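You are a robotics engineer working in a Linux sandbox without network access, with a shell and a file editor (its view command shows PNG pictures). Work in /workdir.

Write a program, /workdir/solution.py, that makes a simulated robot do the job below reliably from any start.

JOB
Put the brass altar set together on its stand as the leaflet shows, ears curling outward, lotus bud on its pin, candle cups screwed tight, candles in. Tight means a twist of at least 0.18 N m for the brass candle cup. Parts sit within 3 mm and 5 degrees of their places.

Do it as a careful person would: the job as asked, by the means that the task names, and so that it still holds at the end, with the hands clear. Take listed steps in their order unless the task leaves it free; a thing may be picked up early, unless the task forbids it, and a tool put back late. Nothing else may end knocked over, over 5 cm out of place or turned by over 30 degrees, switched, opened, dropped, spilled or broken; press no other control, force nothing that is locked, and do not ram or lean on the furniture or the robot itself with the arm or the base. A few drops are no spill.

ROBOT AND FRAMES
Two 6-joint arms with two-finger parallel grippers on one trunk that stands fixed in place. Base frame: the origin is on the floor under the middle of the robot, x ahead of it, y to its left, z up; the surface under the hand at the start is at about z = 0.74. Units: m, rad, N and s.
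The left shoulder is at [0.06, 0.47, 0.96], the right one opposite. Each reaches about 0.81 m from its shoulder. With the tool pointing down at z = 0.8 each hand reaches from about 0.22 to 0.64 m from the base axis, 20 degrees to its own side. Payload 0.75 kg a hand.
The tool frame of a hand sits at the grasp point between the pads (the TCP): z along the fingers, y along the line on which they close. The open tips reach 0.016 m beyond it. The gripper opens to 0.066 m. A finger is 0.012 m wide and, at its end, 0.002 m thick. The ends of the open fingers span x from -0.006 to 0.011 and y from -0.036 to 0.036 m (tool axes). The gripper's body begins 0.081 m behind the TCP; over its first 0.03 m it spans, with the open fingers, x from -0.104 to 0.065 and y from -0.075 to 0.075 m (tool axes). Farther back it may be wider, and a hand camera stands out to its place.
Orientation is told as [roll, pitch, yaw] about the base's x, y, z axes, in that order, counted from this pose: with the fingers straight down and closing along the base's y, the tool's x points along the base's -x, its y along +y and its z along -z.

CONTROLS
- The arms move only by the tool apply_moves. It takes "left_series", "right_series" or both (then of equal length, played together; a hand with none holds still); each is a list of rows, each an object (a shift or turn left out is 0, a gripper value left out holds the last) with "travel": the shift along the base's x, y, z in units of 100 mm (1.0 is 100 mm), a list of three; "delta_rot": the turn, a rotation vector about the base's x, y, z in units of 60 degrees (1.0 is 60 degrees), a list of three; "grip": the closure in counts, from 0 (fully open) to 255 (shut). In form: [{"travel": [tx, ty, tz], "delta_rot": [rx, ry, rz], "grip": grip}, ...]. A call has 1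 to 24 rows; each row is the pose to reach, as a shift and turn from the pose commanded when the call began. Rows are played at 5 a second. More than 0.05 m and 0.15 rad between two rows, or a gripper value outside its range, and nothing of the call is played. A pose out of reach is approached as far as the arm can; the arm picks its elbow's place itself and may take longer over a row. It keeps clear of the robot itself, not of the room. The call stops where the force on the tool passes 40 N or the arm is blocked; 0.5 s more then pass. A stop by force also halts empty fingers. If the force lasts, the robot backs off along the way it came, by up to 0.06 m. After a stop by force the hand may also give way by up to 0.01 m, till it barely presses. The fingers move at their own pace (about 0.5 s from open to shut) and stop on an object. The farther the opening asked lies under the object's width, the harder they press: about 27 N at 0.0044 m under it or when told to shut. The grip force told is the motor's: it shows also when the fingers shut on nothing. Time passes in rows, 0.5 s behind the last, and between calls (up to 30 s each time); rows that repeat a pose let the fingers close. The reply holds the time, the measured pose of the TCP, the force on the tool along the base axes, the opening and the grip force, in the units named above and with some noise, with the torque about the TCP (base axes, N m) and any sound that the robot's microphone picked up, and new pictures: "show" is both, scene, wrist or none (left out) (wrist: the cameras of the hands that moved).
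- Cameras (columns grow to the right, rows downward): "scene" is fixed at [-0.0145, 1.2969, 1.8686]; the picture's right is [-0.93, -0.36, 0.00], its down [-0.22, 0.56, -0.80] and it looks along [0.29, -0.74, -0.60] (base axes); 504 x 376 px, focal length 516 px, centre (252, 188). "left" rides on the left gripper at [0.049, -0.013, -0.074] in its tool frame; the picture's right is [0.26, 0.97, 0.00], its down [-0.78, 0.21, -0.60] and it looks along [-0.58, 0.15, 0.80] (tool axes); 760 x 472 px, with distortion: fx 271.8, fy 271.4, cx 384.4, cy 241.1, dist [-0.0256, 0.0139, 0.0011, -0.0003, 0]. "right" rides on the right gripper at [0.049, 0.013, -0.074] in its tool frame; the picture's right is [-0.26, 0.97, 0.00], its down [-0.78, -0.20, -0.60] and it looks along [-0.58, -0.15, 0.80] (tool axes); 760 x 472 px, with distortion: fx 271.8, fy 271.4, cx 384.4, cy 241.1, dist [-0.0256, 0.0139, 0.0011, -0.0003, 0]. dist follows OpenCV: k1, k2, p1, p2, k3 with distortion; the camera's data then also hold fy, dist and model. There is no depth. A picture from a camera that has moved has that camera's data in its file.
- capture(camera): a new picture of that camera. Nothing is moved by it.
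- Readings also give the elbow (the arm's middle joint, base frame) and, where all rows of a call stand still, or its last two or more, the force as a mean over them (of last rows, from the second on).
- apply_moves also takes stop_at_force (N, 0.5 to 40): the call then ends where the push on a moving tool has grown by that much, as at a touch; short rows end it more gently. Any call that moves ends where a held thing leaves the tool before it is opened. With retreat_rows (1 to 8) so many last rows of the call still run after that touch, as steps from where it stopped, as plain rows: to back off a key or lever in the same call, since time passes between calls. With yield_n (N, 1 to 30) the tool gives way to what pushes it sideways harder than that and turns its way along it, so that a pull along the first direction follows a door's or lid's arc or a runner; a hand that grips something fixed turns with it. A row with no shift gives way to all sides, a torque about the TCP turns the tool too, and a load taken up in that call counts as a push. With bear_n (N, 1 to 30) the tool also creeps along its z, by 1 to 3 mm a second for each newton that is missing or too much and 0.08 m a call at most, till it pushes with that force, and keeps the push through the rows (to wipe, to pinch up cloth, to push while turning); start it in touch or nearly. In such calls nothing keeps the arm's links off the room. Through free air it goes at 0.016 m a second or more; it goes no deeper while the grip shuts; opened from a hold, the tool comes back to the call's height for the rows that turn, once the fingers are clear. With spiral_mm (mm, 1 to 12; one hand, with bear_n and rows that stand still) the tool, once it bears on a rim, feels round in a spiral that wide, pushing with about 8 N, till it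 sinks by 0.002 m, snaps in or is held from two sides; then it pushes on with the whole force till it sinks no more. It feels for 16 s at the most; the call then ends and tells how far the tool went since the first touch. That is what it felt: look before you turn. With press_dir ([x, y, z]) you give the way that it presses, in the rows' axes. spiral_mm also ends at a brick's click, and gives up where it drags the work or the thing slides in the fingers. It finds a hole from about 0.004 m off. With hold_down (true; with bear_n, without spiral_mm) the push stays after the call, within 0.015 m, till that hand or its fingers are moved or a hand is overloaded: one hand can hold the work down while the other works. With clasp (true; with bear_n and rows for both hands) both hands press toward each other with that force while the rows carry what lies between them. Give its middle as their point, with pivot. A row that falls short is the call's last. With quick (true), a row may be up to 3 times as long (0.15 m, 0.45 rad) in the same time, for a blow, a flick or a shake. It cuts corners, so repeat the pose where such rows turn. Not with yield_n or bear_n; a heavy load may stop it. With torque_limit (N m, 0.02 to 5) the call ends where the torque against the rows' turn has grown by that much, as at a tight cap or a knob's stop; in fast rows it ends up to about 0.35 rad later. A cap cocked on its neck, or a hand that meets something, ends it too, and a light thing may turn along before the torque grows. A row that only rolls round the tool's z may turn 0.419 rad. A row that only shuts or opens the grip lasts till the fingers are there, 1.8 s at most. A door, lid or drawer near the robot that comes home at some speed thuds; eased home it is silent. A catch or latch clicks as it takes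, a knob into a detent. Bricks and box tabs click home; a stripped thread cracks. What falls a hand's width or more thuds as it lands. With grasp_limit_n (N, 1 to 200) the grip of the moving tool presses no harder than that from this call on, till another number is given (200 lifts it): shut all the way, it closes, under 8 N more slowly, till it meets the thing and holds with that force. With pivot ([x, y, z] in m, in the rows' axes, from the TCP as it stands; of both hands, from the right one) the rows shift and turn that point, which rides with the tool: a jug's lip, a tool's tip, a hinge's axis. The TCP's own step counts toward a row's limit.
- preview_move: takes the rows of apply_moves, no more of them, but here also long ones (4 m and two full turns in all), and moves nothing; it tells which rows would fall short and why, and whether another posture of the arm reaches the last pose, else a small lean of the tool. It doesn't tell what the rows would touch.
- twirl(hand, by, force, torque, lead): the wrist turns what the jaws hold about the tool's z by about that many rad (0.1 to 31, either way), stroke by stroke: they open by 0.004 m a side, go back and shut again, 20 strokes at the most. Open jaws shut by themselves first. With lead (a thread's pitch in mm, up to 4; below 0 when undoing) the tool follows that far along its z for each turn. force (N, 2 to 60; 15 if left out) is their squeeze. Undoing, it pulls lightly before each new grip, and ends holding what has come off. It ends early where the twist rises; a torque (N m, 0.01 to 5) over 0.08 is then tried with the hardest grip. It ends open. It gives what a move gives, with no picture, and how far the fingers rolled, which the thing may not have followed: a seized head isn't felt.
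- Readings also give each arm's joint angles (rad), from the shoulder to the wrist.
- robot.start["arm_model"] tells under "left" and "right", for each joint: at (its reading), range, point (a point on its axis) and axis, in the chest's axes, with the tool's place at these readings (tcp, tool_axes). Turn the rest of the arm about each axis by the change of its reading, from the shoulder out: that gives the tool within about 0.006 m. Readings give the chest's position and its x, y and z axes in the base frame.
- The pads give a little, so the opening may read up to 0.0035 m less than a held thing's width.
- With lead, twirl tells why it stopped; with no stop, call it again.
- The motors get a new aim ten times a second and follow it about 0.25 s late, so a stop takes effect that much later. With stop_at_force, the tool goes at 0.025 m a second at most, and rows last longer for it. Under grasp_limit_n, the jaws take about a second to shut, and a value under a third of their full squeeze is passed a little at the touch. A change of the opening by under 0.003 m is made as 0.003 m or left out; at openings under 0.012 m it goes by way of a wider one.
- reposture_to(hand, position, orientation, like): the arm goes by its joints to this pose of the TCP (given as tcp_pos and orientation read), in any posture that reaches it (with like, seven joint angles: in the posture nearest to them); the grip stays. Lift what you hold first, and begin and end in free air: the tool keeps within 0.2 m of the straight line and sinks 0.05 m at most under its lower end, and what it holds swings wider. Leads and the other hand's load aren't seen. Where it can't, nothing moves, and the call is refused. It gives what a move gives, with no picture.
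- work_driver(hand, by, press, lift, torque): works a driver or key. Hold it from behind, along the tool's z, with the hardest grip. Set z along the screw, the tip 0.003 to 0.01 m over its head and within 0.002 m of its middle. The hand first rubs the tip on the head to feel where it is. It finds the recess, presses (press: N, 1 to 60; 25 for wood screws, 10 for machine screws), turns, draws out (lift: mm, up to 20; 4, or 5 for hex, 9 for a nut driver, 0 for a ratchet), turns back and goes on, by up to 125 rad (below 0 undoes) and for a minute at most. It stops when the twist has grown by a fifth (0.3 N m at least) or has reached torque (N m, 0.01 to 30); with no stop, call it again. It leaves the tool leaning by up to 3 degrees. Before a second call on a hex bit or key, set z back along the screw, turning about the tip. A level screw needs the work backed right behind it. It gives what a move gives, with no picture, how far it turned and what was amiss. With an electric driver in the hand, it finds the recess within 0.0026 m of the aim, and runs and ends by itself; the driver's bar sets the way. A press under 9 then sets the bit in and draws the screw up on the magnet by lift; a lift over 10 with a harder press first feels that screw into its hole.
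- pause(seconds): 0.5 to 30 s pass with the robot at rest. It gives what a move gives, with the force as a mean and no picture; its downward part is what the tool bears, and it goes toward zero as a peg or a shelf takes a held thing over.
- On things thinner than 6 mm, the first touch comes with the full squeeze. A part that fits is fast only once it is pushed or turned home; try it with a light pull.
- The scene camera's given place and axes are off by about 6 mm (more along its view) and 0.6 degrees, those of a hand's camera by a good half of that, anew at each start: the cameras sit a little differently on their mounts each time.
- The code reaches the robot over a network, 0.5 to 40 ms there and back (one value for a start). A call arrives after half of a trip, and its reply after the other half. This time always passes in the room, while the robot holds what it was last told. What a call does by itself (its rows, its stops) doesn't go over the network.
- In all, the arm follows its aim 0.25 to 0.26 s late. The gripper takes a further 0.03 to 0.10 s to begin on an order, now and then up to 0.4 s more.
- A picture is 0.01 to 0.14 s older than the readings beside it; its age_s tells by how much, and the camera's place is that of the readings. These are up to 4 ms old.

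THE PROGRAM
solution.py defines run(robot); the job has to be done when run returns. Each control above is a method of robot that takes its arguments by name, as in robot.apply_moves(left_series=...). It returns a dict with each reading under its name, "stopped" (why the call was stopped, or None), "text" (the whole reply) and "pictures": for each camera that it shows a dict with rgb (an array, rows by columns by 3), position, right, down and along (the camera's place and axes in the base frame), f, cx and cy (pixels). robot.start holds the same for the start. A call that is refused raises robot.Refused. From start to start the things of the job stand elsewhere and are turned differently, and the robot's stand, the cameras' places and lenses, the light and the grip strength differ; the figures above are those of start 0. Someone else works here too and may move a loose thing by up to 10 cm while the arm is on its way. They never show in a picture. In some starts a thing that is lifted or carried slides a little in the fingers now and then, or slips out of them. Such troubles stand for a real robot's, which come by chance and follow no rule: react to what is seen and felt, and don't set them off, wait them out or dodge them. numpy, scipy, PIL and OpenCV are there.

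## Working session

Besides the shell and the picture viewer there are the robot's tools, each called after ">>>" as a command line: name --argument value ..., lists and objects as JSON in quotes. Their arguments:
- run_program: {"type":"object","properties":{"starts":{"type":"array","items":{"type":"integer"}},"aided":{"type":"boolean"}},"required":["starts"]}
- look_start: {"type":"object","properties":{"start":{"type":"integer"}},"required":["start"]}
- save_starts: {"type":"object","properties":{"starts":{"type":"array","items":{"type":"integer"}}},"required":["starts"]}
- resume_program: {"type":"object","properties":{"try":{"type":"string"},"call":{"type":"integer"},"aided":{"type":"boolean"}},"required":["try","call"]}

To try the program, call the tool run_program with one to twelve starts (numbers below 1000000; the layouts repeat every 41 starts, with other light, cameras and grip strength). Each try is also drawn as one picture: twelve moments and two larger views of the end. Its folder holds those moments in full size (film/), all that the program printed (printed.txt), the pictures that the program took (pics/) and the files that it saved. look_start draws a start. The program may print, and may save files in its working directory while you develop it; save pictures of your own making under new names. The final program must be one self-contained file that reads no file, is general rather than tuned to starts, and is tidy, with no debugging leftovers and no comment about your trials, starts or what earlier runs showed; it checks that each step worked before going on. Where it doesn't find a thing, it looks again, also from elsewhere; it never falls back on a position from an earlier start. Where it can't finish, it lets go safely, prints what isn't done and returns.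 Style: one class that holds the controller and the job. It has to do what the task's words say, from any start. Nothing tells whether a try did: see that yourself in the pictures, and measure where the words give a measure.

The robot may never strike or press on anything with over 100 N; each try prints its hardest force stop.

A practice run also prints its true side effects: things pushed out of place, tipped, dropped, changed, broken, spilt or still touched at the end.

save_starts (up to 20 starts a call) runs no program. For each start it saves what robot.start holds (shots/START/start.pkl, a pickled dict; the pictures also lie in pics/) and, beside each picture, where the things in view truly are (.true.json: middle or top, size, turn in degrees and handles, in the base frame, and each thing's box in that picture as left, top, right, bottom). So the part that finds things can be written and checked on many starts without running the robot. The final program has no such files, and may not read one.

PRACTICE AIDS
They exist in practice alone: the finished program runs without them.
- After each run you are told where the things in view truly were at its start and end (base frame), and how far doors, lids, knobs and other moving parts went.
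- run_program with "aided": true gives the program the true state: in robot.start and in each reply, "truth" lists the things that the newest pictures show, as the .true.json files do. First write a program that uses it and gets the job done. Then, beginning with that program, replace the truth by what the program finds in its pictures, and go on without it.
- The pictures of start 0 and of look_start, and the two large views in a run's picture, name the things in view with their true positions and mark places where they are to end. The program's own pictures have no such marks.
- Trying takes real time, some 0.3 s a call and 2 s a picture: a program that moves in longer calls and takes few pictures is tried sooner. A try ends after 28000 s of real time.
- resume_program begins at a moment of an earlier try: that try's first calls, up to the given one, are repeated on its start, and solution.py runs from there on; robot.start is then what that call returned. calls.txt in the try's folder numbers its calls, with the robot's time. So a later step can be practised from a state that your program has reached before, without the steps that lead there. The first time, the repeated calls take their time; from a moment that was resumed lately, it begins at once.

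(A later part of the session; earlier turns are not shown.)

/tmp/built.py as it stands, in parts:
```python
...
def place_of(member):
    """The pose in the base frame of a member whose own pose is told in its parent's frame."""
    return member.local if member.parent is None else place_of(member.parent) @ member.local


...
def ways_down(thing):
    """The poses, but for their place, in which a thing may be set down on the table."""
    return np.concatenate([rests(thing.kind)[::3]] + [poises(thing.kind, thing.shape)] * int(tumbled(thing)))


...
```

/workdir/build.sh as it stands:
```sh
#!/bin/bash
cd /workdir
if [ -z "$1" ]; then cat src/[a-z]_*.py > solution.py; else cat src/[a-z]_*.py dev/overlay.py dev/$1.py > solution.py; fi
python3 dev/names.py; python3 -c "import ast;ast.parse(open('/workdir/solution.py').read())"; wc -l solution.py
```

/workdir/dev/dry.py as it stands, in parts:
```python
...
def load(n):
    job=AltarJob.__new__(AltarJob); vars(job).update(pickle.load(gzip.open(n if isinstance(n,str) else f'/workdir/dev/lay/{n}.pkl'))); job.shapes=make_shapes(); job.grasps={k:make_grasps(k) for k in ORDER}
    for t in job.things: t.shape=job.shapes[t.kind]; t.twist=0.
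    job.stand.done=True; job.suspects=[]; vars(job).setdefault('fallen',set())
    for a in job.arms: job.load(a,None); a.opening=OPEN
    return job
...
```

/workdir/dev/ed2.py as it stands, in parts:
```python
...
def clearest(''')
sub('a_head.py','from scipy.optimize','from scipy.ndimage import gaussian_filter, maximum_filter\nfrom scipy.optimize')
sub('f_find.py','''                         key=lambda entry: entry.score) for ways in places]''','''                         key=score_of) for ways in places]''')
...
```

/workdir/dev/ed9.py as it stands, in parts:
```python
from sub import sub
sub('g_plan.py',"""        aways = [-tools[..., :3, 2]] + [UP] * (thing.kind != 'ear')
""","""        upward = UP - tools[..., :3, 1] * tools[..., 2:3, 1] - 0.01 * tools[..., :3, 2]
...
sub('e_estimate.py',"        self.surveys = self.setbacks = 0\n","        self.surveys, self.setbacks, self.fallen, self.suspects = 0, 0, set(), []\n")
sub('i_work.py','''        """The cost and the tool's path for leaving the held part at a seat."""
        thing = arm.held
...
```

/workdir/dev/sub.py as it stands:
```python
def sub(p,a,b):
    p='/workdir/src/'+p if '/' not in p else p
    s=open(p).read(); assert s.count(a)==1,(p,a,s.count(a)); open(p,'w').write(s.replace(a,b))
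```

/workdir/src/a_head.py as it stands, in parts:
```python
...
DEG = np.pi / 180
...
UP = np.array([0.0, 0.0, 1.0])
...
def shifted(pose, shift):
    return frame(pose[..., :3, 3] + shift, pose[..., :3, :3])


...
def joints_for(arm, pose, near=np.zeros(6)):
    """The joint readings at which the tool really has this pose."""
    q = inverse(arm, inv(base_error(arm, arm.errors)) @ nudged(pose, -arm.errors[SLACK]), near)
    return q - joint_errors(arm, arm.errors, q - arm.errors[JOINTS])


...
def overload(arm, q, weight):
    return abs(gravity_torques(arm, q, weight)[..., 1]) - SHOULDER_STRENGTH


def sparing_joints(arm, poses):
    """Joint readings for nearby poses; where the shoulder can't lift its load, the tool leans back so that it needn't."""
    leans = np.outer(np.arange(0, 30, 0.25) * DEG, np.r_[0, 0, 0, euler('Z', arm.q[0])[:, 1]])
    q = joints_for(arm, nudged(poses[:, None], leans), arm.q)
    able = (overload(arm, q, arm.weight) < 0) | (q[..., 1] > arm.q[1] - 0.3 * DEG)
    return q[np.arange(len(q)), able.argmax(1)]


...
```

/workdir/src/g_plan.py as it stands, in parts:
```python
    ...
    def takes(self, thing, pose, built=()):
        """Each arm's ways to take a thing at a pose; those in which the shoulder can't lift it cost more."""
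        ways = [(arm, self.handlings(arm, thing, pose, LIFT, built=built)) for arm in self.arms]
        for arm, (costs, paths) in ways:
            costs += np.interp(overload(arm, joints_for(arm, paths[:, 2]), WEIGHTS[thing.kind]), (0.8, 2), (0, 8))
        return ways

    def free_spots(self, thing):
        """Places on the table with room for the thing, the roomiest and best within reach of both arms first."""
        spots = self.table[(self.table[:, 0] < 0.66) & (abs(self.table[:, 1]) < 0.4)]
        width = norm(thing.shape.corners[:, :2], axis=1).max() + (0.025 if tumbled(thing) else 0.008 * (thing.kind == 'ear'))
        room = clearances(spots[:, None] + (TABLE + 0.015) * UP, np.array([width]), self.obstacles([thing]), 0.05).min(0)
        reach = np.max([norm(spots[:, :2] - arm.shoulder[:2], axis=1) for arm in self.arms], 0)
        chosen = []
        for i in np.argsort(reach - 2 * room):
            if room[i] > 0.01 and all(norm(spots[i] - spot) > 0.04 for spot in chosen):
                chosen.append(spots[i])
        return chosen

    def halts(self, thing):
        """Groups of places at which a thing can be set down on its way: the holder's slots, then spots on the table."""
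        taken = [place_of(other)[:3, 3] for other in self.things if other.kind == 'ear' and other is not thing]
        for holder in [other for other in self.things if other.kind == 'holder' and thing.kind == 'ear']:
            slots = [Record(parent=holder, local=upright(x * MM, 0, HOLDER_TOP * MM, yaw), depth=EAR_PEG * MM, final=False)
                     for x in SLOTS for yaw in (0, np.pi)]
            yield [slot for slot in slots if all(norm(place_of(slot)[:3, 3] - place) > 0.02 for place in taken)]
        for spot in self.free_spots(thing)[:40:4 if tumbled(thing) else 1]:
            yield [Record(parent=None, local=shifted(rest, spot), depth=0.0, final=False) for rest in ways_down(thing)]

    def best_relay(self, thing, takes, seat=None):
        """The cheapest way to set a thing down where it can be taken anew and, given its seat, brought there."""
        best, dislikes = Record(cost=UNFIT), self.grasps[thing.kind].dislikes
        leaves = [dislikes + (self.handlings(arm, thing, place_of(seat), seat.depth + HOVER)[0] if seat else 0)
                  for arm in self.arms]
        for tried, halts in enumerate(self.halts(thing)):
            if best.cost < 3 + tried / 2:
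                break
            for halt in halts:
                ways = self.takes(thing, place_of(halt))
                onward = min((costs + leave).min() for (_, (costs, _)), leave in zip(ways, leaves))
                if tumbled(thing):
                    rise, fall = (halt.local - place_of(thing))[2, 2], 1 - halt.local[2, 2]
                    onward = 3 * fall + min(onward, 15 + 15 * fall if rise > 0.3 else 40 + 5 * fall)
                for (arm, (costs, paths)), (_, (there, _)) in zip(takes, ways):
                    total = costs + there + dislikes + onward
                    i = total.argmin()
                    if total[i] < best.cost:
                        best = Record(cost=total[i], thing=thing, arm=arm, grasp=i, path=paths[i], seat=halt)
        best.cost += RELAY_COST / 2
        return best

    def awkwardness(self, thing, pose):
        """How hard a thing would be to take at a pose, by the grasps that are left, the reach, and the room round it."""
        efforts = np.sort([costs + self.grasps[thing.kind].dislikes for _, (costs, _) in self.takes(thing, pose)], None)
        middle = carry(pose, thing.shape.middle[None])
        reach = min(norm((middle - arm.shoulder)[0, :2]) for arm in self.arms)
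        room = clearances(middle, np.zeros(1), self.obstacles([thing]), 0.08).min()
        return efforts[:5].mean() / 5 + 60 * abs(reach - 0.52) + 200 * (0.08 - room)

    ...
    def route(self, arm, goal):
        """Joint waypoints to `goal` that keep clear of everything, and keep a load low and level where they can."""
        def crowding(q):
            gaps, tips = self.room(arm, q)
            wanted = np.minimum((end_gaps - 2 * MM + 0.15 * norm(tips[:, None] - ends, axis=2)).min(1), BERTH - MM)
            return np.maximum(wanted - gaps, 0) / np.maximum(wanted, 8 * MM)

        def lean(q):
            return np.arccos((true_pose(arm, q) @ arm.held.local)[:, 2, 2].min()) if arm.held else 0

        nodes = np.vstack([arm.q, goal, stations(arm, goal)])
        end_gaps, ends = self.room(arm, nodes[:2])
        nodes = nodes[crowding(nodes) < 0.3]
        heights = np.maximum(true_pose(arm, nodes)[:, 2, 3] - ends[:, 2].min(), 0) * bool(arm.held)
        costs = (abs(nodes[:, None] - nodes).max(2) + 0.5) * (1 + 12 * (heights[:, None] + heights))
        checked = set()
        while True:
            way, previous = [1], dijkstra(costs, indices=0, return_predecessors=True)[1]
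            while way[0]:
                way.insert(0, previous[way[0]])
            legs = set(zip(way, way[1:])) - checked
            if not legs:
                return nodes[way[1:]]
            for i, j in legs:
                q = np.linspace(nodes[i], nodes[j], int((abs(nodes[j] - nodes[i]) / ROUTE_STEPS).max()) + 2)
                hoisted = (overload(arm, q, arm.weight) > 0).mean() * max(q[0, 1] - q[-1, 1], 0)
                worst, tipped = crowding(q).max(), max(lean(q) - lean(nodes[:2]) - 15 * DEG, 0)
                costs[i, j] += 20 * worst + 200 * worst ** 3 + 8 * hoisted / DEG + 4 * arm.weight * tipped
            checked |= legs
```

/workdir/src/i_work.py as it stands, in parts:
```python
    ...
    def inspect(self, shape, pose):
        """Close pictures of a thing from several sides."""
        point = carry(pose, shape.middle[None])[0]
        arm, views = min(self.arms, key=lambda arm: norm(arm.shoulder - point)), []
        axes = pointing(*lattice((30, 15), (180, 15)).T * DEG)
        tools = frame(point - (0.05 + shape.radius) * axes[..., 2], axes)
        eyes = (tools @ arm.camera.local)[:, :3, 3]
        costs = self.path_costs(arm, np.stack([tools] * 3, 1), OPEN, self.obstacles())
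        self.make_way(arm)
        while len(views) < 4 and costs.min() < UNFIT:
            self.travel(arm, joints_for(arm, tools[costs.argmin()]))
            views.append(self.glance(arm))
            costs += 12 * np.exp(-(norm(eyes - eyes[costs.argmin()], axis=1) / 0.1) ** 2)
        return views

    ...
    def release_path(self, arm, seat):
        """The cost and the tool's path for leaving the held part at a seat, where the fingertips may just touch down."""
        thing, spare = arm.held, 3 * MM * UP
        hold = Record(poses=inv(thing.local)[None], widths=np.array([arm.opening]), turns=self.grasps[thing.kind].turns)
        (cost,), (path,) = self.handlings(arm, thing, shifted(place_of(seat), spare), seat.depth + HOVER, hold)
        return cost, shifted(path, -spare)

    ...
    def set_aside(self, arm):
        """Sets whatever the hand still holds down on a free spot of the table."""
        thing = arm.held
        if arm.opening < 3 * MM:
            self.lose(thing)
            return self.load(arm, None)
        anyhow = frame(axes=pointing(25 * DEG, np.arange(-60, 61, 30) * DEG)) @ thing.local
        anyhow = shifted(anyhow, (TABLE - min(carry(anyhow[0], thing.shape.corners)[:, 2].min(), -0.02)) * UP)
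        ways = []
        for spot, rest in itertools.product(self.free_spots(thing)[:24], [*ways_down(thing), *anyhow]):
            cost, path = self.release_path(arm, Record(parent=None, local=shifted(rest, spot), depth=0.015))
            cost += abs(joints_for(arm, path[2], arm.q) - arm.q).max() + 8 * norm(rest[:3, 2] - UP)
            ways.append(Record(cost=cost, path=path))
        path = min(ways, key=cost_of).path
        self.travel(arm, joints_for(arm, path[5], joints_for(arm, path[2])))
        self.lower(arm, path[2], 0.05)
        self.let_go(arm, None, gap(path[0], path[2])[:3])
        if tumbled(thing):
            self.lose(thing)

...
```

View /workdir/dev/v/a.png

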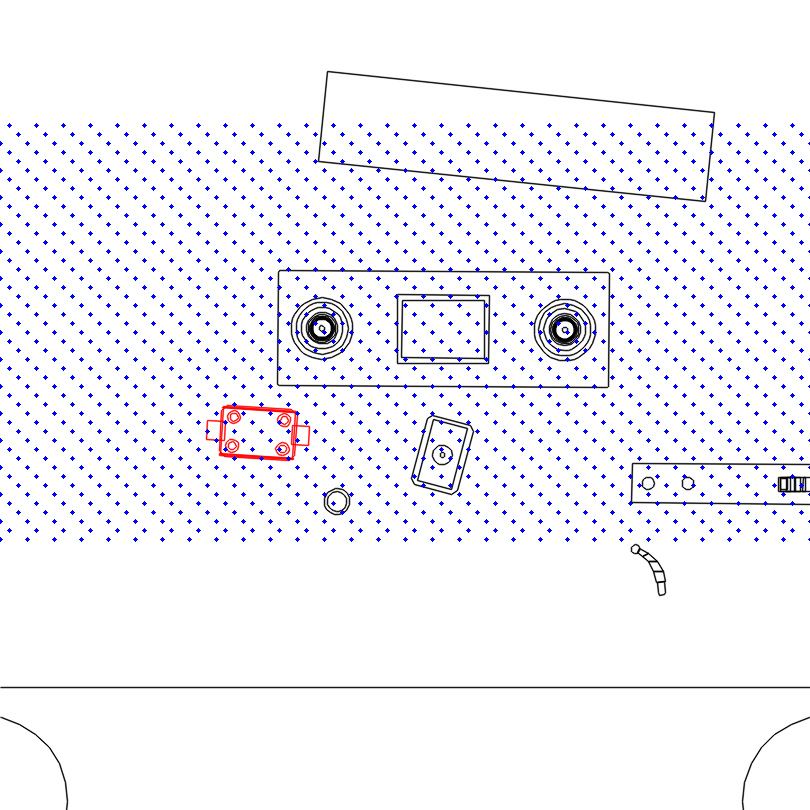

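```bash
cd /workdir/dev && cat sub.py && python - <<'EOF'
from sub import sub
sub('g_plan.py','(0.8, 2), (0, 8))','(0.8, 1.5, 2), (0, 5, 30))')
sub('g_plan.py','''    def free_spots(self, thing):
        """Places on the table with room for the thing, the roomiest and best within reach of both arms first."""''','''    def nearest_arm(self, point):
        return min(self.arms, key=lambda arm: norm(arm.shoulder - point))

    def free_spots(self, thing, arms):
        """Places on the table with room for the thing, the roomiest and best within reach of these arms first."""''')
sub('g_plan.py','for arm in self.arms], 0)\n        chosen = []\n        for i in np.argsort(reach - 2 * room):','for arm in arms], 0)\n        chosen = []\n        for i in np.argsort(abs(reach - 0.45) - 2 * room):')
sub('g_plan.py','def halts(self, thing):','def halts(self, thing, arms):')
sub('g_plan.py','self.free_spots(thing)[:40','self.free_spots(thing, arms)[:40')
sub('g_plan.py','''        for tried, halts in enumerate(self.halts(thing)):''','''        arms = self.arms if seat else [self.nearest_arm(place_of(thing)[:3, 3])]
        for tried, halts in enumerate(self.halts(thing, arms)):''')
sub('g_plan.py','reach = min(norm((middle - arm.shoulder)[0, :2]) for arm in self.arms)','reach = norm((middle - self.nearest_arm(middle).shoulder)[0, :2])')
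sub('i_work.py','arm, views = min(self.arms, key=lambda arm: norm(arm.shoulder - point)), []','arm, views = self.nearest_arm(point), []')
sub('g_plan.py','''                hoisted = (overload(arm, q, arm.weight) > 0).mean() * max(q[0, 1] - q[-1, 1], 0)
''','')
sub('g_plan.py','8 * hoisted / DEG','8 * hoist(arm, q)')
sub('a_head.py','''def sparing_joints(''','''def hoist(arm, q):
    """The degrees by which the shoulder has to rise along a joint path while it can't lift its load."""
    return (overload(arm, q, arm.weight) > 0).mean() * max(q[0, 1] - q[-1, 1], 0) / DEG


def sparing_joints(''')
sub('i_work.py','''        for spot, rest in itertools.product(self.free_spots(thing)[:24], [*ways_down(thing), *anyhow]):
            cost, path = self.release_path(arm, Record(parent=None, local=shifted(rest, spot), depth=0.015))
            cost += abs(joints_for(arm, path[2], arm.q) - arm.q).max() + 8 * norm(rest[:3, 2] - UP)
''','''        for spot, rest in itertools.product(self.free_spots(thing, self.arms)[:24], [*ways_down(thing), *anyhow]):
            cost, path = self.release_path(arm, Record(parent=None, local=shifted(rest, spot), depth=0.015))
            ends = np.array([arm.q, joints_for(arm, path[2], arm.q)])
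            cost += np.ptp(ends, axis=0).max() + hoist(arm, ends) + 8 * norm(rest[:3, 2] - UP)
''')
EOF
cd .. && ./build.sh e13 && cd dev && ls lay | tr '\n' ' ' && OMP_NUM_THREADS=1 timeout 550 python dry.py 10 22 8 4 36
```

```text
def sub(p,a,b):
    p='/workdir/src/'+p if '/' not in p else p
    s=open(p).read(); assert s.count(a)==1,(p,a,s.count(a)); open(p,'w').write(s.replace(a,b))
unused globals []
self undefined set() unused set()
2033 solution.py
0.pkl 1.pkl 10.pkl 11.pkl 12.pkl 13.pkl 14.pkl 15.pkl 2.pkl 22.pkl 3.pkl 36.pkl 4.pkl 5.pkl 6.pkl 7.pkl 8.pkl 9.pkl 10 [ 0.58 -0.04] 58s: early budR> 6.2 | stroke 7 h42 | potL> 9.7 | potR 5.9 | earR> 5.9 | earR 6.2
22 [ 0.58 -0.05] 136s: vasR 8.4 | necR 5.7 | stroke 8 h42 | potL> 10.7 | potR 5.8 | earR> 5.4 | earR>H 7.6
8 [0.58 0.06] 106s: vasR 7.3 | stroke 8 h42 | potL 5.8 | earR 5.0 | earR> 5.5
4 [0.59 0.1 ] 47s: stroke 9 h42 | potL 5.9 | earR 4.8
36 [0.58 0.06] 58s: stroke 8 h42 | potL 5.7 | earR 5.0 | earR> 5.2 | canL 5.7
```

>>> run_program --starts '[57,58,59,60,61,62,64,65]' --aided true

```text
start 57: the program ran to its end; ended at 2264 s after 1669 calls; force stops 0; side effects: none; picture: runs/041_start57/film.png
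truly, at the start (base frame, m): brass bell piece middle [0.453, 0.444, 0.755], turned 7.0 degrees; brass vase piece middle [0.256, -0.049, 0.763], turned -113.0 degrees; brass drip pan middle [0.494, 0.313, 0.747], turned 9.0 degrees; brass neck piece middle [0.591, 0.399, 0.752], turned 27.0 degrees; red altar candle middle [0.331, -0.147, 0.775], turned -85.0 degrees; brass censer ear middle [0.426, -0.212, 0.748], turned -108.0 degrees; brass bell piece middle [0.323, -0.022, 0.755], turned 174.0 degrees; brass drip pan middle [0.657, -0.289, 0.747], turned -103.0 degrees; red altar candle middle [0.334, -0.191, 0.775], turned -85.0 degrees; brass censer ear middle [0.344, -0.31, 0.774], turned -85.0 degrees; brass censer pot middle [0.28, 0.4, 0.777], turned -151.0 degrees; brass censer lid middle [0.303, 0.202, 0.765], turned 121.0 degrees; brass lotus bud middle [0.337, 0.117, 0.758], turned 37.0 degrees; brass candle cup middle [0.44, 0.555, 0.757], turned -21.0 degrees; brass candle cup middle [0.304, 0.298, 0.757], turned -166.0 degrees; rosewood altar stand middle [0.48, 0.06, 0.82], turned -90.0 degrees
truly, at the end (base frame, m): brass bell piece middle [0.481, 0.194, 0.791], turned 9.0 degrees; brass vase piece middle [0.481, -0.075, 0.828], turned 179.0 degrees; brass drip pan middle [0.481, 0.195, 0.858], turned -7.0 degrees; brass neck piece middle [0.481, 0.195, 0.878], turned -6.0 degrees; red altar candle middle [0.481, 0.194, 0.937], turned -50.0 degrees; brass bell piece middle [0.481, -0.075, 0.791], turned 61.0 degrees; brass vase piece middle [0.481, 0.194, 0.828], turned -96.0 degrees; brass drip pan middle [0.481, -0.075, 0.858], turned -50.0 degrees; brass neck piece middle [0.481, -0.075, 0.878], turned -39.0 degrees; red altar candle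 middle [0.48, -0.076, 0.937], turned -37.0 degrees; brass censer ear middle [0.48, -0.003, 0.846], turned -91.0 degrees; brass censer pot middle [0.481, 0.059, 0.807], turned 89.0 degrees; brass censer lid middle [0.481, 0.059, 0.862], turned 89.0 degrees; brass lotus bud middle [0.481, 0.059, 0.895], turned 52.0 degrees; brass candle cup middle [0.48, -0.075, 0.907], turned -142.0 degrees; brass candle cup middle [0.48, 0.195, 0.907], turned -176.0 degrees
dle sup 0.59 n56 sur 0.5 step [-0.2 -0.6 -0.3  0.6 -0.7  0.2] | stand 0.67 0.8 | at [480.3 -82.4 166.2] lean 1.8 true [480. -76.] z[166. 229.] tilt 0 yaw -37.0 bad lid:0.34
CK #1663 t=2261 rss 564 
    swing #1664 right q [28 11 79  2 68 -2] miss [ 0.2 -0.1  0.2  0.1 -0.1  0.2]
    swing #1665 right q [14 -2 89  1 72 -1] miss [-0.4  0.   0.   0.2 -0.  -0.3]
    swing #1666 right q [  0 -15 100   0  75   0] miss [ 0.1 -0.1  0.  -0.3  0.   0.1]
The altar set stands complete.



















































































































































































































































































































































































































































































































































































































































































































































































































































































































































































































































































































































































































































































































































































































































































































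




















































































































































































































































































































































#293 the pan has slipped; #377 the pan has slipped; #950 the pot has slipped; #1037 the pot has slipped; #1121 the pot has slipped; #1202 the pot has slipped
VERDICT 17 seen, worst 1.4 mm 3 deg, twists ['0.30', '0.38'] OK

start 58: the program ran to its end; ended at 1419 s after 1132 calls; force stops 0; side effects: none; picture: runs/041_start58/film.png
truly, at the start (base frame, m): brass bell piece middle [0.357, 0.124, 0.755], turned 55.0 degrees; brass vase piece middle [0.493, -0.292, 0.763], turned -166.0 degrees; brass drip pan middle [0.511, 0.252, 0.747], turned -113.0 degrees; brass neck piece middle [0.297, 0.053, 0.752], turned 12.0 degrees; red altar candle middle [0.333, -0.241, 0.775], turned -84.0 degrees; brass censer ear middle [0.415, 0.016, 0.748], turned -26.0 degrees; brass bell piece middle [0.621, -0.346, 0.755], turned 9.0 degrees; brass vase piece middle [0.32, 0.363, 0.763], turned 51.0 degrees; brass drip pan middle [0.503, -0.41, 0.747], turned -26.0 degrees; brass neck piece middle [0.408, -0.129, 0.752], turned 22.0 degrees; red altar candle middle [0.338, -0.285, 0.775], turned -84.0 degrees; brass censer ear middle [0.35, -0.403, 0.774], turned -84.0 degrees; brass censer pot middle [0.326, 0.248, 0.777], turned -152.0 degrees; brass censer lid middle [0.576, -0.268, 0.765], turned 173.0 degrees; brass lotus bud middle [0.285, -0.071, 0.758], turned 105.0 degrees; brass candle cup middle [0.598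, 0.484, 0.757], turned 150.0 degrees
truly, at the end (base frame, m): brass bell piece middle [0.531, 0.145, 0.791], turned 2.0 degrees; brass vase piece middle [0.53, -0.125, 0.828], turned -115.0 degrees; brass drip pan middle [0.531, 0.144, 0.858], turned -99.0 degrees; brass neck piece middle [0.531, 0.144, 0.878], turned 35.0 degrees; red altar candle middle [0.53, 0.145, 0.937], turned 38.0 degrees; brass censer ear middle [0.531, 0.071, 0.846], turned 90.0 degrees; brass bell piece middle [0.53, -0.125, 0.791], turned 20.0 degrees; brass vase piece middle [0.531, 0.144, 0.828], turned 130.0 degrees; brass drip pan middle [0.53, -0.125, 0.858], turned -45.0 degrees; brass neck piece middle [0.53, -0.125, 0.878], turned 50.0 degrees; red altar candle middle [0.529, -0.125, 0.937], turned -136.0 degrees; brass censer pot middle [0.53, 0.009, 0.807], turned -90.0 degrees; brass candle cup middle [0.53, -0.125, 0.907], turned 92.0 degrees; brass candle cup middle [0.53, 0.145, 0.907], turned -149.0 degrees; pine holder middle [0.341, -0.319, 0.75], turned -84.0 degrees
 sur 0.2 step [-0.1 -0.1 -0.3  0.2 -0.4  0.1] | stand 0.00 0.0 | at [533.1 143.9 166.1] lean 1.3 true [530. 145.] z[166. 229.] tilt 0 yaw 38.0 
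CK #1124 t=1413 rss 535 
    swing #1125 right q [ 44  31  72 -49  24  53] miss [ 0.7  0.2 -0.1  0.7 -0.1 -0.7]
    swing #1126 right q [ 33  20  79 -36  36  40] miss [-0.   0.   0.   0.2  0.  -0.1]
    swing #1127 right q [ 22   8  86 -24  49  27] miss [-0.3  0.1 -0.  -0.2  0.1  0.4]
    swing #1128 right q [ 11  -3  93 -12  62  13] miss [-0.3 -0.2  0.2  0.4 -0.1 -0.3]
    swing #1129 right q [  0 -15 100   0  75   0] miss [-0.2  0.   0.   0.2  0.1 -0.1]
The altar set stands complete.









































































































































































































































































































































































































































































































































































































































































































































































































































































































































































































































































































































































































































































































































































































































































































































































































































































































































































































































































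VERDICT 17 seen, worst 1.8 mm 3 deg, twists ['0.29', '0.29'] OK

start 59: the program ran to its end; ended at 1364 s after 1114 calls; force stops 0; side effects: none; picture: runs/041_start59/film.png
truly, at the start (base frame, m): brass bell piece middle [0.397, 0.353, 0.755], turned 98.0 degrees; brass vase piece middle [0.646, -0.23, 0.763], turned -83.0 degrees; brass drip pan middle [0.647, 0.322, 0.747], turned -89.0 degrees; brass neck piece middle [0.524, 0.397, 0.752], turned 136.0 degrees; red altar candle middle [0.321, -0.178, 0.775], turned -63.0 degrees; brass censer ear middle [0.383, -0.032, 0.748], turned -89.0 degrees; brass bell piece middle [0.58, -0.367, 0.755], turned 13.0 degrees; brass vase piece middle [0.307, 0.348, 0.763], turned -116.0 degrees; brass drip pan middle [0.656, -0.154, 0.747], turned 111.0 degrees; brass neck piece middle [0.548, -0.213, 0.752], turned 28.0 degrees; red altar candle middle [0.341, -0.217, 0.775], turned -63.0 degrees; brass censer ear middle [0.396, -0.323, 0.774], turned -63.0 degrees; brass censer pot middle [0.334, 0.182, 0.777], turned -177.0 degrees; brass censer lid middle [0.386, 0.07, 0.765], turned -109.0 degrees; brass lotus bud middle [0.302, -0.09, 0.758], turned 145.0 degrees; brass candle cup middle [0.466, 0.289, 0.757], turned 151.0 degrees
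truly, at the end (base frame, m): brass bell piece middle [0.53, 0.194, 0.791], turned 23.0 degrees; brass vase piece middle [0.531, -0.075, 0.828], turned -66.0 degrees; brass drip pan middle [0.531, 0.195, 0.858], turned -118.0 degrees; brass neck piece middle [0.531, 0.195, 0.878], turned 114.0 degrees; red altar candle middle [0.53, 0.195, 0.937], turned -14.0 degrees; brass censer ear middle [0.53, 0.121, 0.846], turned 90.0 degrees; brass bell piece middle [0.531, -0.075, 0.791], turned 5.0 degrees; brass vase piece middle [0.531, 0.195, 0.828], turned 147.0 degrees; brass drip pan middle [0.531, -0.075, 0.858], turned 115.0 degrees; brass neck piece middle [0.531, -0.075, 0.878], turned 35.0 degrees; red altar candle middle [0.53, -0.075, 0.937], turned -115.0 degrees; brass censer ear middle [0.531, -0.002, 0.846], turned -90.0 degrees; brass censer pot middle [0.531, 0.059, 0.807], turned 90.0 degrees; brass censer lid middle [0.531, 0.059, 0.862], turned -90.0 degrees; brass lotus bud middle [0.531, 0.058, 0.895], turned 160.0 degrees; brass candle cup middle [0.53, 0.195, 0.907], turned 137.0 degrees
 F [5.5 4.7 0.1] lags 0.03/-0.01 -0.04/-0.02
    glide #1107 z 264.4 err [-0.1 -1.  -1.4 -0.1  0.1 -0.1] F [ 5.8  4.7 -0.5] lags 0.04/-0.02 -0.15/-0.07
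  look #1108 candle sup 0.71 n64 sur 0.5 step [-0.5 -0.4 -0.1  0.4 -0.9 -0.2] | stand 0.69 0.7 | at [534.  -72.6 165.4] lean 2.2 true [530. -75.] z[166. 229.] tilt 0 yaw -115.0 
CK #1108 t=1360 rss 535 
    swing #1109 right q [27 13 79 -2 61  3] miss [ 0.4 -0.   0.2 -0.1  0.2  0.3]
    swing #1110 right q [14 -1 90 -1 68  1] miss [-0.3 -0.1  0.2 -0.  -0.  -0. ]
    swing #1111 right q [  0 -15 100   0  75   0] miss [-0.1 -0.2  0.1  0.1 -0.2 -0.1]
The altar set stands complete.









































































































































































































































































































































































































































































































































































































































































































































































































































































































































































































































































































































































































































































































































































































































































































































































































































































































































































































































































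VERDICT 16 seen, worst 1.6 mm 3 deg, twists ['0.32', '0.29'] OK

start 60: the program ran to its end; ended at 1479 s after 1199 calls; force stops 0; side effects: none; picture: runs/041_start60/film.png
truly, at the start (base frame, m): brass bell piece middle [0.497, 0.345, 0.755], turned 163.0 degrees; brass vase piece middle [0.571, -0.149, 0.763], turned 131.0 degrees; brass drip pan middle [0.621, 0.358, 0.747], turned 47.0 degrees; brass neck piece middle [0.436, 0.335, 0.752], turned -160.0 degrees; red altar candle middle [0.297, -0.108, 0.775], turned -72.0 degrees; brass censer ear middle [0.482, -0.13, 0.748], turned -78.0 degrees; brass bell piece middle [0.577, -0.36, 0.755], turned 3.0 degrees; brass vase piece middle [0.437, 0.418, 0.763], turned -148.0 degrees; brass drip pan middle [0.679, -0.245, 0.747], turned 20.0 degrees; brass neck piece middle [0.48, -0.221, 0.752], turned -70.0 degrees; red altar candle middle [0.31, -0.15, 0.775], turned -72.0 degrees; brass censer ear middle [0.347, -0.263, 0.774], turned -72.0 degrees; brass censer pot middle [0.346, 0.227, 0.777], turned -173.0 degrees; brass censer lid middle [0.338, 0.044, 0.765], turned 71.0 degrees; brass lotus bud middle [0.642, 0.068, 0.758], turned -96.0 degrees; brass candle cup middle [0.272, 0.348, 0.757], turned -69.0 degrees
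truly, at the end (base frame, m): brass bell piece middle [0.531, 0.245, 0.791], turned -152.0 degrees; brass vase piece middle [0.531, -0.025, 0.828], turned 124.0 degrees; brass drip pan middle [0.531, 0.245, 0.858], turned 31.0 degrees; brass neck piece middle [0.531, 0.245, 0.878], turned 176.0 degrees; red altar candle middle [0.531, 0.245, 0.937], turned -32.0 degrees; brass censer ear middle [0.531, 0.172, 0.846], turned 90.0 degrees; brass bell piece middle [0.531, -0.025, 0.791], turned 65.0 degrees; brass vase piece middle [0.531, 0.245, 0.828], turned 169.0 degrees; brass drip pan middle [0.531, -0.025, 0.858], turned 24.0 degrees; brass neck piece middle [0.531, -0.025, 0.878], turned -105.0 degrees; red altar candle middle [0.531, -0.025, 0.937], turned -112.0 degrees; brass censer ear middle [0.531, 0.048, 0.846], turned -90.0 degrees; brass censer pot middle [0.531, 0.11, 0.807], turned 90.0 degrees; brass censer lid middle [0.531, 0.11, 0.862], turned 90.0 degrees; brass lotus bud middle [0.531, 0.11, 0.895], turned 63.0 degrees; brass candle cup middle [0.53, -0.025, 0.907], turned 4.0 degrees
.4 -0.6] lags -0.04/0.02 0.15/0.08
    glide #1192 z 253.7 err [ 0.5  0.4 -1.2 -0.  -0.1  0.1] F [ 4.7  4.3 -0.2] lags -0.09/0.04 0.16/0.08
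  look #1193 candle sup 0.74 n69 sur 0.3 step [-0.2 -0.4 -0.1  0.2 -0.1  0.1] | stand 0.72 0.5 | at [535.1 -27.1 165.5] lean 1.6 true [531. -25.] z[166. 229.] tilt 0 yaw -112.0 bad pot:0.35
CK #1193 t=1476 rss 534 
    swing #1194 right q [29 11 86  0 47  0] miss [ 0.4  0.1 -0.2  0.   0.2  0.1]
    swing #1195 right q [14 -2 93  0 61  0] miss [-0.2 -0.   0.1  0.1 -0.2 -0.3]
    swing #1196 right q [  0 -15 100   0  75   0] miss [-0.1  0.3 -0.4  0.1  0.5  0.2]
The altar set stands complete.









































































































































































































































































































































































































































































































































































































































































































































































































































































































































































































































































































































































































































































































































































































































































































































































































































































































































































































































































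VERDICT 16 seen, worst 1.0 mm 3 deg, twists ['0.35', '0.37'] OK

start 61: the program ran to its end; ended at 1972 s after 1520 calls; force stops 2, the hardest at 51 N; side effects: none; picture: runs/041_start61/film.png
truly, at the start (base frame, m): brass bell piece middle [0.633, 0.127, 0.755], turned 179.0 degrees; brass vase piece middle [0.335, -0.092, 0.763], turned -82.0 degrees; brass drip pan middle [0.545, 0.296, 0.747], turned 117.0 degrees; brass neck piece middle [0.316, 0.127, 0.752], turned -160.0 degrees; red altar candle middle [0.365, -0.268, 0.775], turned -90.0 degrees; brass censer ear middle [0.301, -0.289, 0.748], turned -10.0 degrees; brass bell piece middle [0.567, -0.332, 0.755], turned 12.0 degrees; brass vase piece middle [0.293, 0.24, 0.763], turned -121.0 degrees; brass drip pan middle [0.461, -0.431, 0.747], turned -142.0 degrees; brass neck piece middle [0.423, -0.238, 0.752], turned 12.0 degrees; red altar candle middle [0.365, -0.312, 0.775], turned -90.0 degrees; brass censer ear middle [0.365, -0.431, 0.774], turned -90.0 degrees; brass censer pot middle [0.407, 0.216, 0.777], turned 20.0 degrees; brass censer lid middle [0.364, 0.044, 0.765], turned -164.0 degrees; brass lotus bud middle [0.497, -0.293, 0.758], turned -112.0 degrees; brass candle cup middle [0.402, 0.394, 0.757], turned 106.0 degrees
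truly, at the end (base frame, m): brass bell piece middle [0.53, 0.083, 0.791], turned -161.0 degrees; brass vase piece middle [0.517, -0.187, 0.828], turned -107.0 degrees; brass drip pan middle [0.53, 0.083, 0.858], turned 76.0 degrees; brass neck piece middle [0.53, 0.083, 0.878], turned 166.0 degrees; red altar candle middle [0.517, -0.187, 0.937], turned -117.0 degrees; brass censer ear middle [0.527, 0.011, 0.846], turned 87.0 degrees; brass bell piece middle [0.517, -0.186, 0.791], turned 30.0 degrees; brass vase piece middle [0.53, 0.083, 0.828], turned -63.0 degrees; brass drip pan middle [0.517, -0.186, 0.858], turned -91.0 degrees; brass neck piece middle [0.517, -0.186, 0.878], turned -14.0 degrees; red altar candle middle [0.529, 0.083, 0.937], turned -125.0 degrees; brass censer ear middle [0.521, -0.113, 0.846], turned -93.0 degrees; brass censer pot middle [0.524, -0.051, 0.807], turned 87.0 degrees; brass censer lid middle [0.523, -0.05, 0.862], turned -93.0 degrees; brass lotus bud middle [0.523, -0.05, 0.895], turned -130.0 degrees; brass candle cup middle [0.517, -0.187, 0.907], turned -37.0 degrees
8  80.7 165.2] lean 0.8 true [529.  83.] z[166. 229.] tilt 0 yaw -125.0 
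CK #1513 t=1967 rss 560 
    swing #1514 right q [ 38  22  78 -15  34  22] miss [ 0.5  0.1 -0.  -0.1  0.4  0.3]
    swing #1515 right q [ 26  10  85 -10  48  14] miss [-0.2 -0.1  0.1  0.  -0.3  0. ]
    swing #1516 right q [13 -3 93 -5 61  7] miss [-0.3 -0.   0.1 -0.1 -0.2  0.2]
    swing #1517 right q [  0 -15 100   0  75   0] miss [-0.   0.1 -0.1 -0.1  0.2 -0.3]
The altar set stands complete.








































































































































































































































































































































































































































































































































































































































































































































































































































































































































































































































































































































































































































































































































































































































































































































































































































































































































































































































































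#58 the bell has slipped; #787 the cup has slipped; #789 the right arm has met something; #792 the right arm has met something; #795 the right arm has met something
VERDICT 17 seen, worst 1.6 mm 3 deg, twists ['0.32', '0.30'] OK

start 62: the program ran to its end; ended at 1599 s after 1279 calls; force stops 0; side effects: none; picture: runs/041_start62/film.png
truly, at the start (base frame, m): brass bell piece middle [0.596, 0.043, 0.755], turned 18.0 degrees; brass vase piece middle [0.543, -0.304, 0.763], turned 162.0 degrees; brass drip pan middle [0.281, 0.247, 0.747], turned -150.0 degrees; brass neck piece middle [0.322, -0.006, 0.752], turned 124.0 degrees; red altar candle middle [0.244, -0.291, 0.775], turned -77.0 degrees; brass censer ear middle [0.459, -0.318, 0.748], turned -31.0 degrees; brass bell piece middle [0.394, -0.428, 0.755], turned 167.0 degrees; brass vase piece middle [0.25, 0.167, 0.763], turned 0.0 degrees; brass drip pan middle [0.621, -0.21, 0.747], turned -172.0 degrees; brass neck piece middle [0.589, -0.087, 0.752], turned 112.0 degrees; red altar candle middle [0.254, -0.334, 0.775], turned -77.0 degrees; brass censer ear middle [0.281, -0.45, 0.774], turned -77.0 degrees; brass censer pot middle [0.331, 0.115, 0.777], turned -90.0 degrees; brass censer lid middle [0.313, -0.094, 0.765], turned 25.0 degrees; brass lotus bud middle [0.267, 0.006, 0.758], turned 55.0 degrees; brass candle cup middle [0.713, 0.219, 0.757], turned 101.0 degrees
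truly, at the end (base frame, m): brass bell piece middle [0.48, 0.092, 0.791], turned -5.0 degrees; brass vase piece middle [0.474, -0.177, 0.828], turned 143.0 degrees; brass drip pan middle [0.48, 0.093, 0.858], turned -78.0 degrees; brass neck piece middle [0.48, 0.093, 0.878], turned 130.0 degrees; red altar candle middle [0.48, 0.093, 0.937], turned -179.0 degrees; brass censer ear middle [0.479, 0.02, 0.846], turned 88.0 degrees; brass bell piece middle [0.474, -0.176, 0.791], turned 150.0 degrees; brass vase piece middle [0.48, 0.093, 0.828], turned 121.0 degrees; brass drip pan middle [0.474, -0.176, 0.858], turned -158.0 degrees; brass neck piece middle [0.474, -0.177, 0.878], turned 153.0 degrees; red altar candle middle [0.474, -0.177, 0.937], turned 171.0 degrees; brass censer ear middle [0.475, -0.103, 0.846], turned -92.0 degrees; brass censer pot middle [0.477, -0.042, 0.807], turned -92.0 degrees; brass censer lid middle [0.478, -0.041, 0.862], turned 89.0 degrees; brass lotus bud middle [0.477, -0.041, 0.895], turned 25.0 degrees; brass candle cup middle [0.48, 0.093, 0.907], turned 56.0 degrees
0/-0.00 -0.13/-0.07
  look #1272 candle sup 0.73 n72 sur 0.3 step [-0.1 -0.1 -0.3 -0.7  0.5 -0.1] | stand 0.00 0.0 | at [480.9  91.6 166. ] lean 0.6 true [480.  93.] z[166. 229.] tilt 0 yaw -179.0 
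CK #1272 t=1595 rss 560 
    swing #1273 right q [41 21 76 -4 39  7] miss [ 0.5  0.   0.2 -0.2  0.   0.2]
    swing #1274 right q [27  9 84 -3 51  4] miss [-0.3 -0.   0.1  0.5  0.  -0.3]
    swing #1275 right q [14 -3 92 -1 63  2] miss [-0.2 -0.1  0.  -0.2 -0.2  0.1]
    swing #1276 right q [  0 -15 100   0  75   0] miss [-0.   0.1 -0.1 -0.1  0.1  0.2]
The altar set stands complete.








































































































































































































































































































































































































































































































































































































































































































































































































































































































































































































































































































































































































































































































































































































































































































































































































































































































































































































































































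#691 the cup has slipped; #1136 the bud has slipped
VERDICT 16 seen, worst 1.4 mm 3 deg, twists ['0.29', '0.27'] OK

start 64: the program ran to its end; ended at 1638 s after 1316 calls; force stops 0; side effects: none; picture: runs/041_start64/film.png
truly, at the start (base frame, m): brass bell piece middle [0.591, -0.092, 0.755], turned -97.0 degrees; brass vase piece middle [0.514, -0.42, 0.763], turned -82.0 degrees; brass drip pan middle [0.384, 0.176, 0.747], turned 52.0 degrees; brass neck piece middle [0.3, -0.144, 0.752], turned -77.0 degrees; red altar candle middle [0.317, -0.375, 0.775], turned -115.0 degrees; brass censer ear middle [0.31, -0.233, 0.748], turned -159.0 degrees; brass bell piece middle [0.488, -0.522, 0.755], turned -173.0 degrees; brass vase piece middle [0.258, -0.01, 0.763], turned -36.0 degrees; brass drip pan middle [0.453, -0.614, 0.747], turned -158.0 degrees; brass neck piece middle [0.249, -0.27, 0.752], turned 102.0 degrees; red altar candle middle [0.299, -0.415, 0.775], turned -115.0 degrees; brass censer ear middle [0.248, -0.523, 0.774], turned -115.0 degrees; brass censer pot middle [0.566, 0.124, 0.777], turned -53.0 degrees; brass censer lid middle [0.354, -0.064, 0.765], turned 90.0 degrees; brass lotus bud middle [0.372, -0.254, 0.758], turned 109.0 degrees; brass candle cup middle [0.366, 0.396, 0.757], turned -47.0 degrees
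truly, at the end (base frame, m): brass bell piece middle [0.481, -0.005, 0.791], turned -60.0 degrees; brass vase piece middle [0.48, -0.275, 0.828], turned -59.0 degrees; brass drip pan middle [0.481, -0.006, 0.858], turned 93.0 degrees; brass neck piece middle [0.481, -0.006, 0.878], turned -30.0 degrees; red altar candle middle [0.479, -0.276, 0.937], turned -110.0 degrees; brass censer ear middle [0.48, -0.078, 0.846], turned 90.0 degrees; brass bell piece middle [0.48, -0.275, 0.791], turned -79.0 degrees; brass vase piece middle [0.481, -0.005, 0.828], turned -96.0 degrees; brass drip pan middle [0.48, -0.275, 0.858], turned -144.0 degrees; brass neck piece middle [0.48, -0.275, 0.878], turned -11.0 degrees; red altar candle middle [0.48, -0.006, 0.937], turned -178.0 degrees; brass censer ear middle [0.48, -0.201, 0.846], turned -90.0 degrees; brass censer pot middle [0.48, -0.14, 0.807], turned -90.0 degrees; brass censer lid middle [0.481, -0.139, 0.862], turned 90.0 degrees; brass lotus bud middle [0.481, -0.138, 0.895], turned 177.0 degrees; brass candle cup middle [0.48, -0.005, 0.907], turned 177.0 degrees
 4.8  5.4 -0.6] lags 0.10/-0.05 -0.17/-0.09
    glide #1309 z 260.6 err [ 0.5  1.5 -0.5  0.  -0.1  0.2] F [ 3.1  4.9 -0.6] lags -0.00/-0.01 -0.01/-0.02
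  look #1310 candle sup 0.73 n68 sur 1.1 step [-0.5 -0.9 -0.1  1.9 -2.1  0.1] | stand 0.00 0.0 | at [477.9  -1.7 165.9] lean 3.6 true [480.  -6.] z[166. 229.] tilt 0 yaw -178.0 
CK #1310 t=1635 rss 560 
    swing #1311 right q [32 12 82  1 54 -1] miss [ 0.6  0.1 -0.2 -0.1  0.1 -0. ]
    swing #1312 right q [16 -1 91  0 65 -1] miss [-0.3 -0.1  0.1  0.4  0.  -0.2]
    swing #1313 right q [  0 -15 100   0  75   0] miss [-0.1 -0.1  0.2 -0.2 -0.1  0.1]
The altar set stands complete.









































































































































































































































































































































































































































































































































































































































































































































































































































































































































































































































































































































































































































































































































































































































































































































































































































































































































































































































































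VERDICT 16 seen, worst 2.1 mm 3 deg, twists ['0.26', '0.34'] OK

start 65: the program ran to its end; ended at 1529 s after 1235 calls; force stops 0; side effects: none; picture: runs/041_start65/film.png
truly, at the start (base frame, m): brass bell piece middle [0.56, 0.276, 0.755], turned 98.0 degrees; brass vase piece middle [0.648, -0.239, 0.763], turned -75.0 degrees; brass drip pan middle [0.566, 0.363, 0.747], turned -103.0 degrees; brass neck piece middle [0.49, 0.245, 0.752], turned 42.0 degrees; red altar candle middle [0.296, -0.2, 0.775], turned -89.0 degrees; brass censer ear middle [0.425, -0.211, 0.748], turned 3.0 degrees; brass bell piece middle [0.499, -0.234, 0.755], turned 29.0 degrees; brass vase piece middle [0.646, 0.314, 0.763], turned -164.0 degrees; brass drip pan middle [0.459, -0.464, 0.747], turned 37.0 degrees; brass neck piece middle [0.36, -0.141, 0.752], turned 93.0 degrees; red altar candle middle [0.297, -0.244, 0.775], turned -89.0 degrees; brass censer ear middle [0.299, -0.363, 0.774], turned -89.0 degrees; brass censer pot middle [0.65, 0.203, 0.777], turned 76.0 degrees; brass censer lid middle [0.378, 0.042, 0.765], turned 170.0 degrees; brass lotus bud middle [0.391, 0.141, 0.758], turned 80.0 degrees; brass candle cup middle [0.316, 0.219, 0.757], turned -33.0 degrees
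truly, at the end (base frame, m): brass bell piece middle [0.531, 0.144, 0.791], turned 98.0 degrees; brass vase piece middle [0.531, -0.125, 0.828], turned -64.0 degrees; brass drip pan middle [0.531, 0.145, 0.858], turned -111.0 degrees; brass neck piece middle [0.531, 0.145, 0.878], turned 34.0 degrees; red altar candle middle [0.531, 0.145, 0.937], turned -53.0 degrees; brass censer ear middle [0.531, 0.071, 0.846], turned 90.0 degrees; brass bell piece middle [0.531, -0.125, 0.791], turned 10.0 degrees; brass vase piece middle [0.531, 0.144, 0.828], turned 177.0 degrees; brass drip pan middle [0.531, -0.125, 0.858], turned 15.0 degrees; brass neck piece middle [0.531, -0.125, 0.878], turned 63.0 degrees; red altar candle middle [0.53, -0.125, 0.937], turned -155.0 degrees; brass censer ear middle [0.531, -0.052, 0.846], turned -90.0 degrees; brass censer pot middle [0.531, 0.01, 0.807], turned 90.0 degrees; brass censer lid middle [0.53, 0.009, 0.862], turned 89.0 degrees; brass lotus bud middle [0.53, 0.009, 0.895], turned 69.0 degrees; brass candle cup middle [0.531, 0.145, 0.907], turned 6.0 degrees
.2  0.8 -2.1] lags -0.11/0.05 0.25/-0.14
    glide #1228 z 267.2 err [-0.6  0.6  0.8  0.3 -0.1  0. ] F [ 1.6  1.1 -2.2] lags -0.04/0.03 0.10/-0.07
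  look #1229 candle sup 0.67 n63 sur 1.1 step [-0.3 -0.6 -1.4  1.4 -2.  -0.1] | stand 0.72 1.0 | at [ 526.7 -129.2  166.8] lean 0.2 true [ 530. -125.] z[166. 229.] tilt 0 yaw -155.0 
CK #1229 t=1526 rss 560 
    swing #1230 right q [25 13 77 -3 68  0] miss [ 0.4  0.1 -0.1 -0.   0.1  0.4]
    swing #1231 right q [13 -1 88 -1 71  0] miss [-0.4 -0.   0.2  0.2 -0.2 -0.5]
    swing #1232 right q [  0 -15 100   0  75   0] miss [-0.2 -0.2  0.3  0.1 -0.2 -0.2]
The altar set stands complete.









































































































































































































































































































































































































































































































































































































































































































































































































































































































































































































































































































































































































































































































































































































































































































































































































































































































































































































































































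VERDICT 16 seen, worst 1.2 mm 3 deg, twists ['0.30', '0.35'] OK
```

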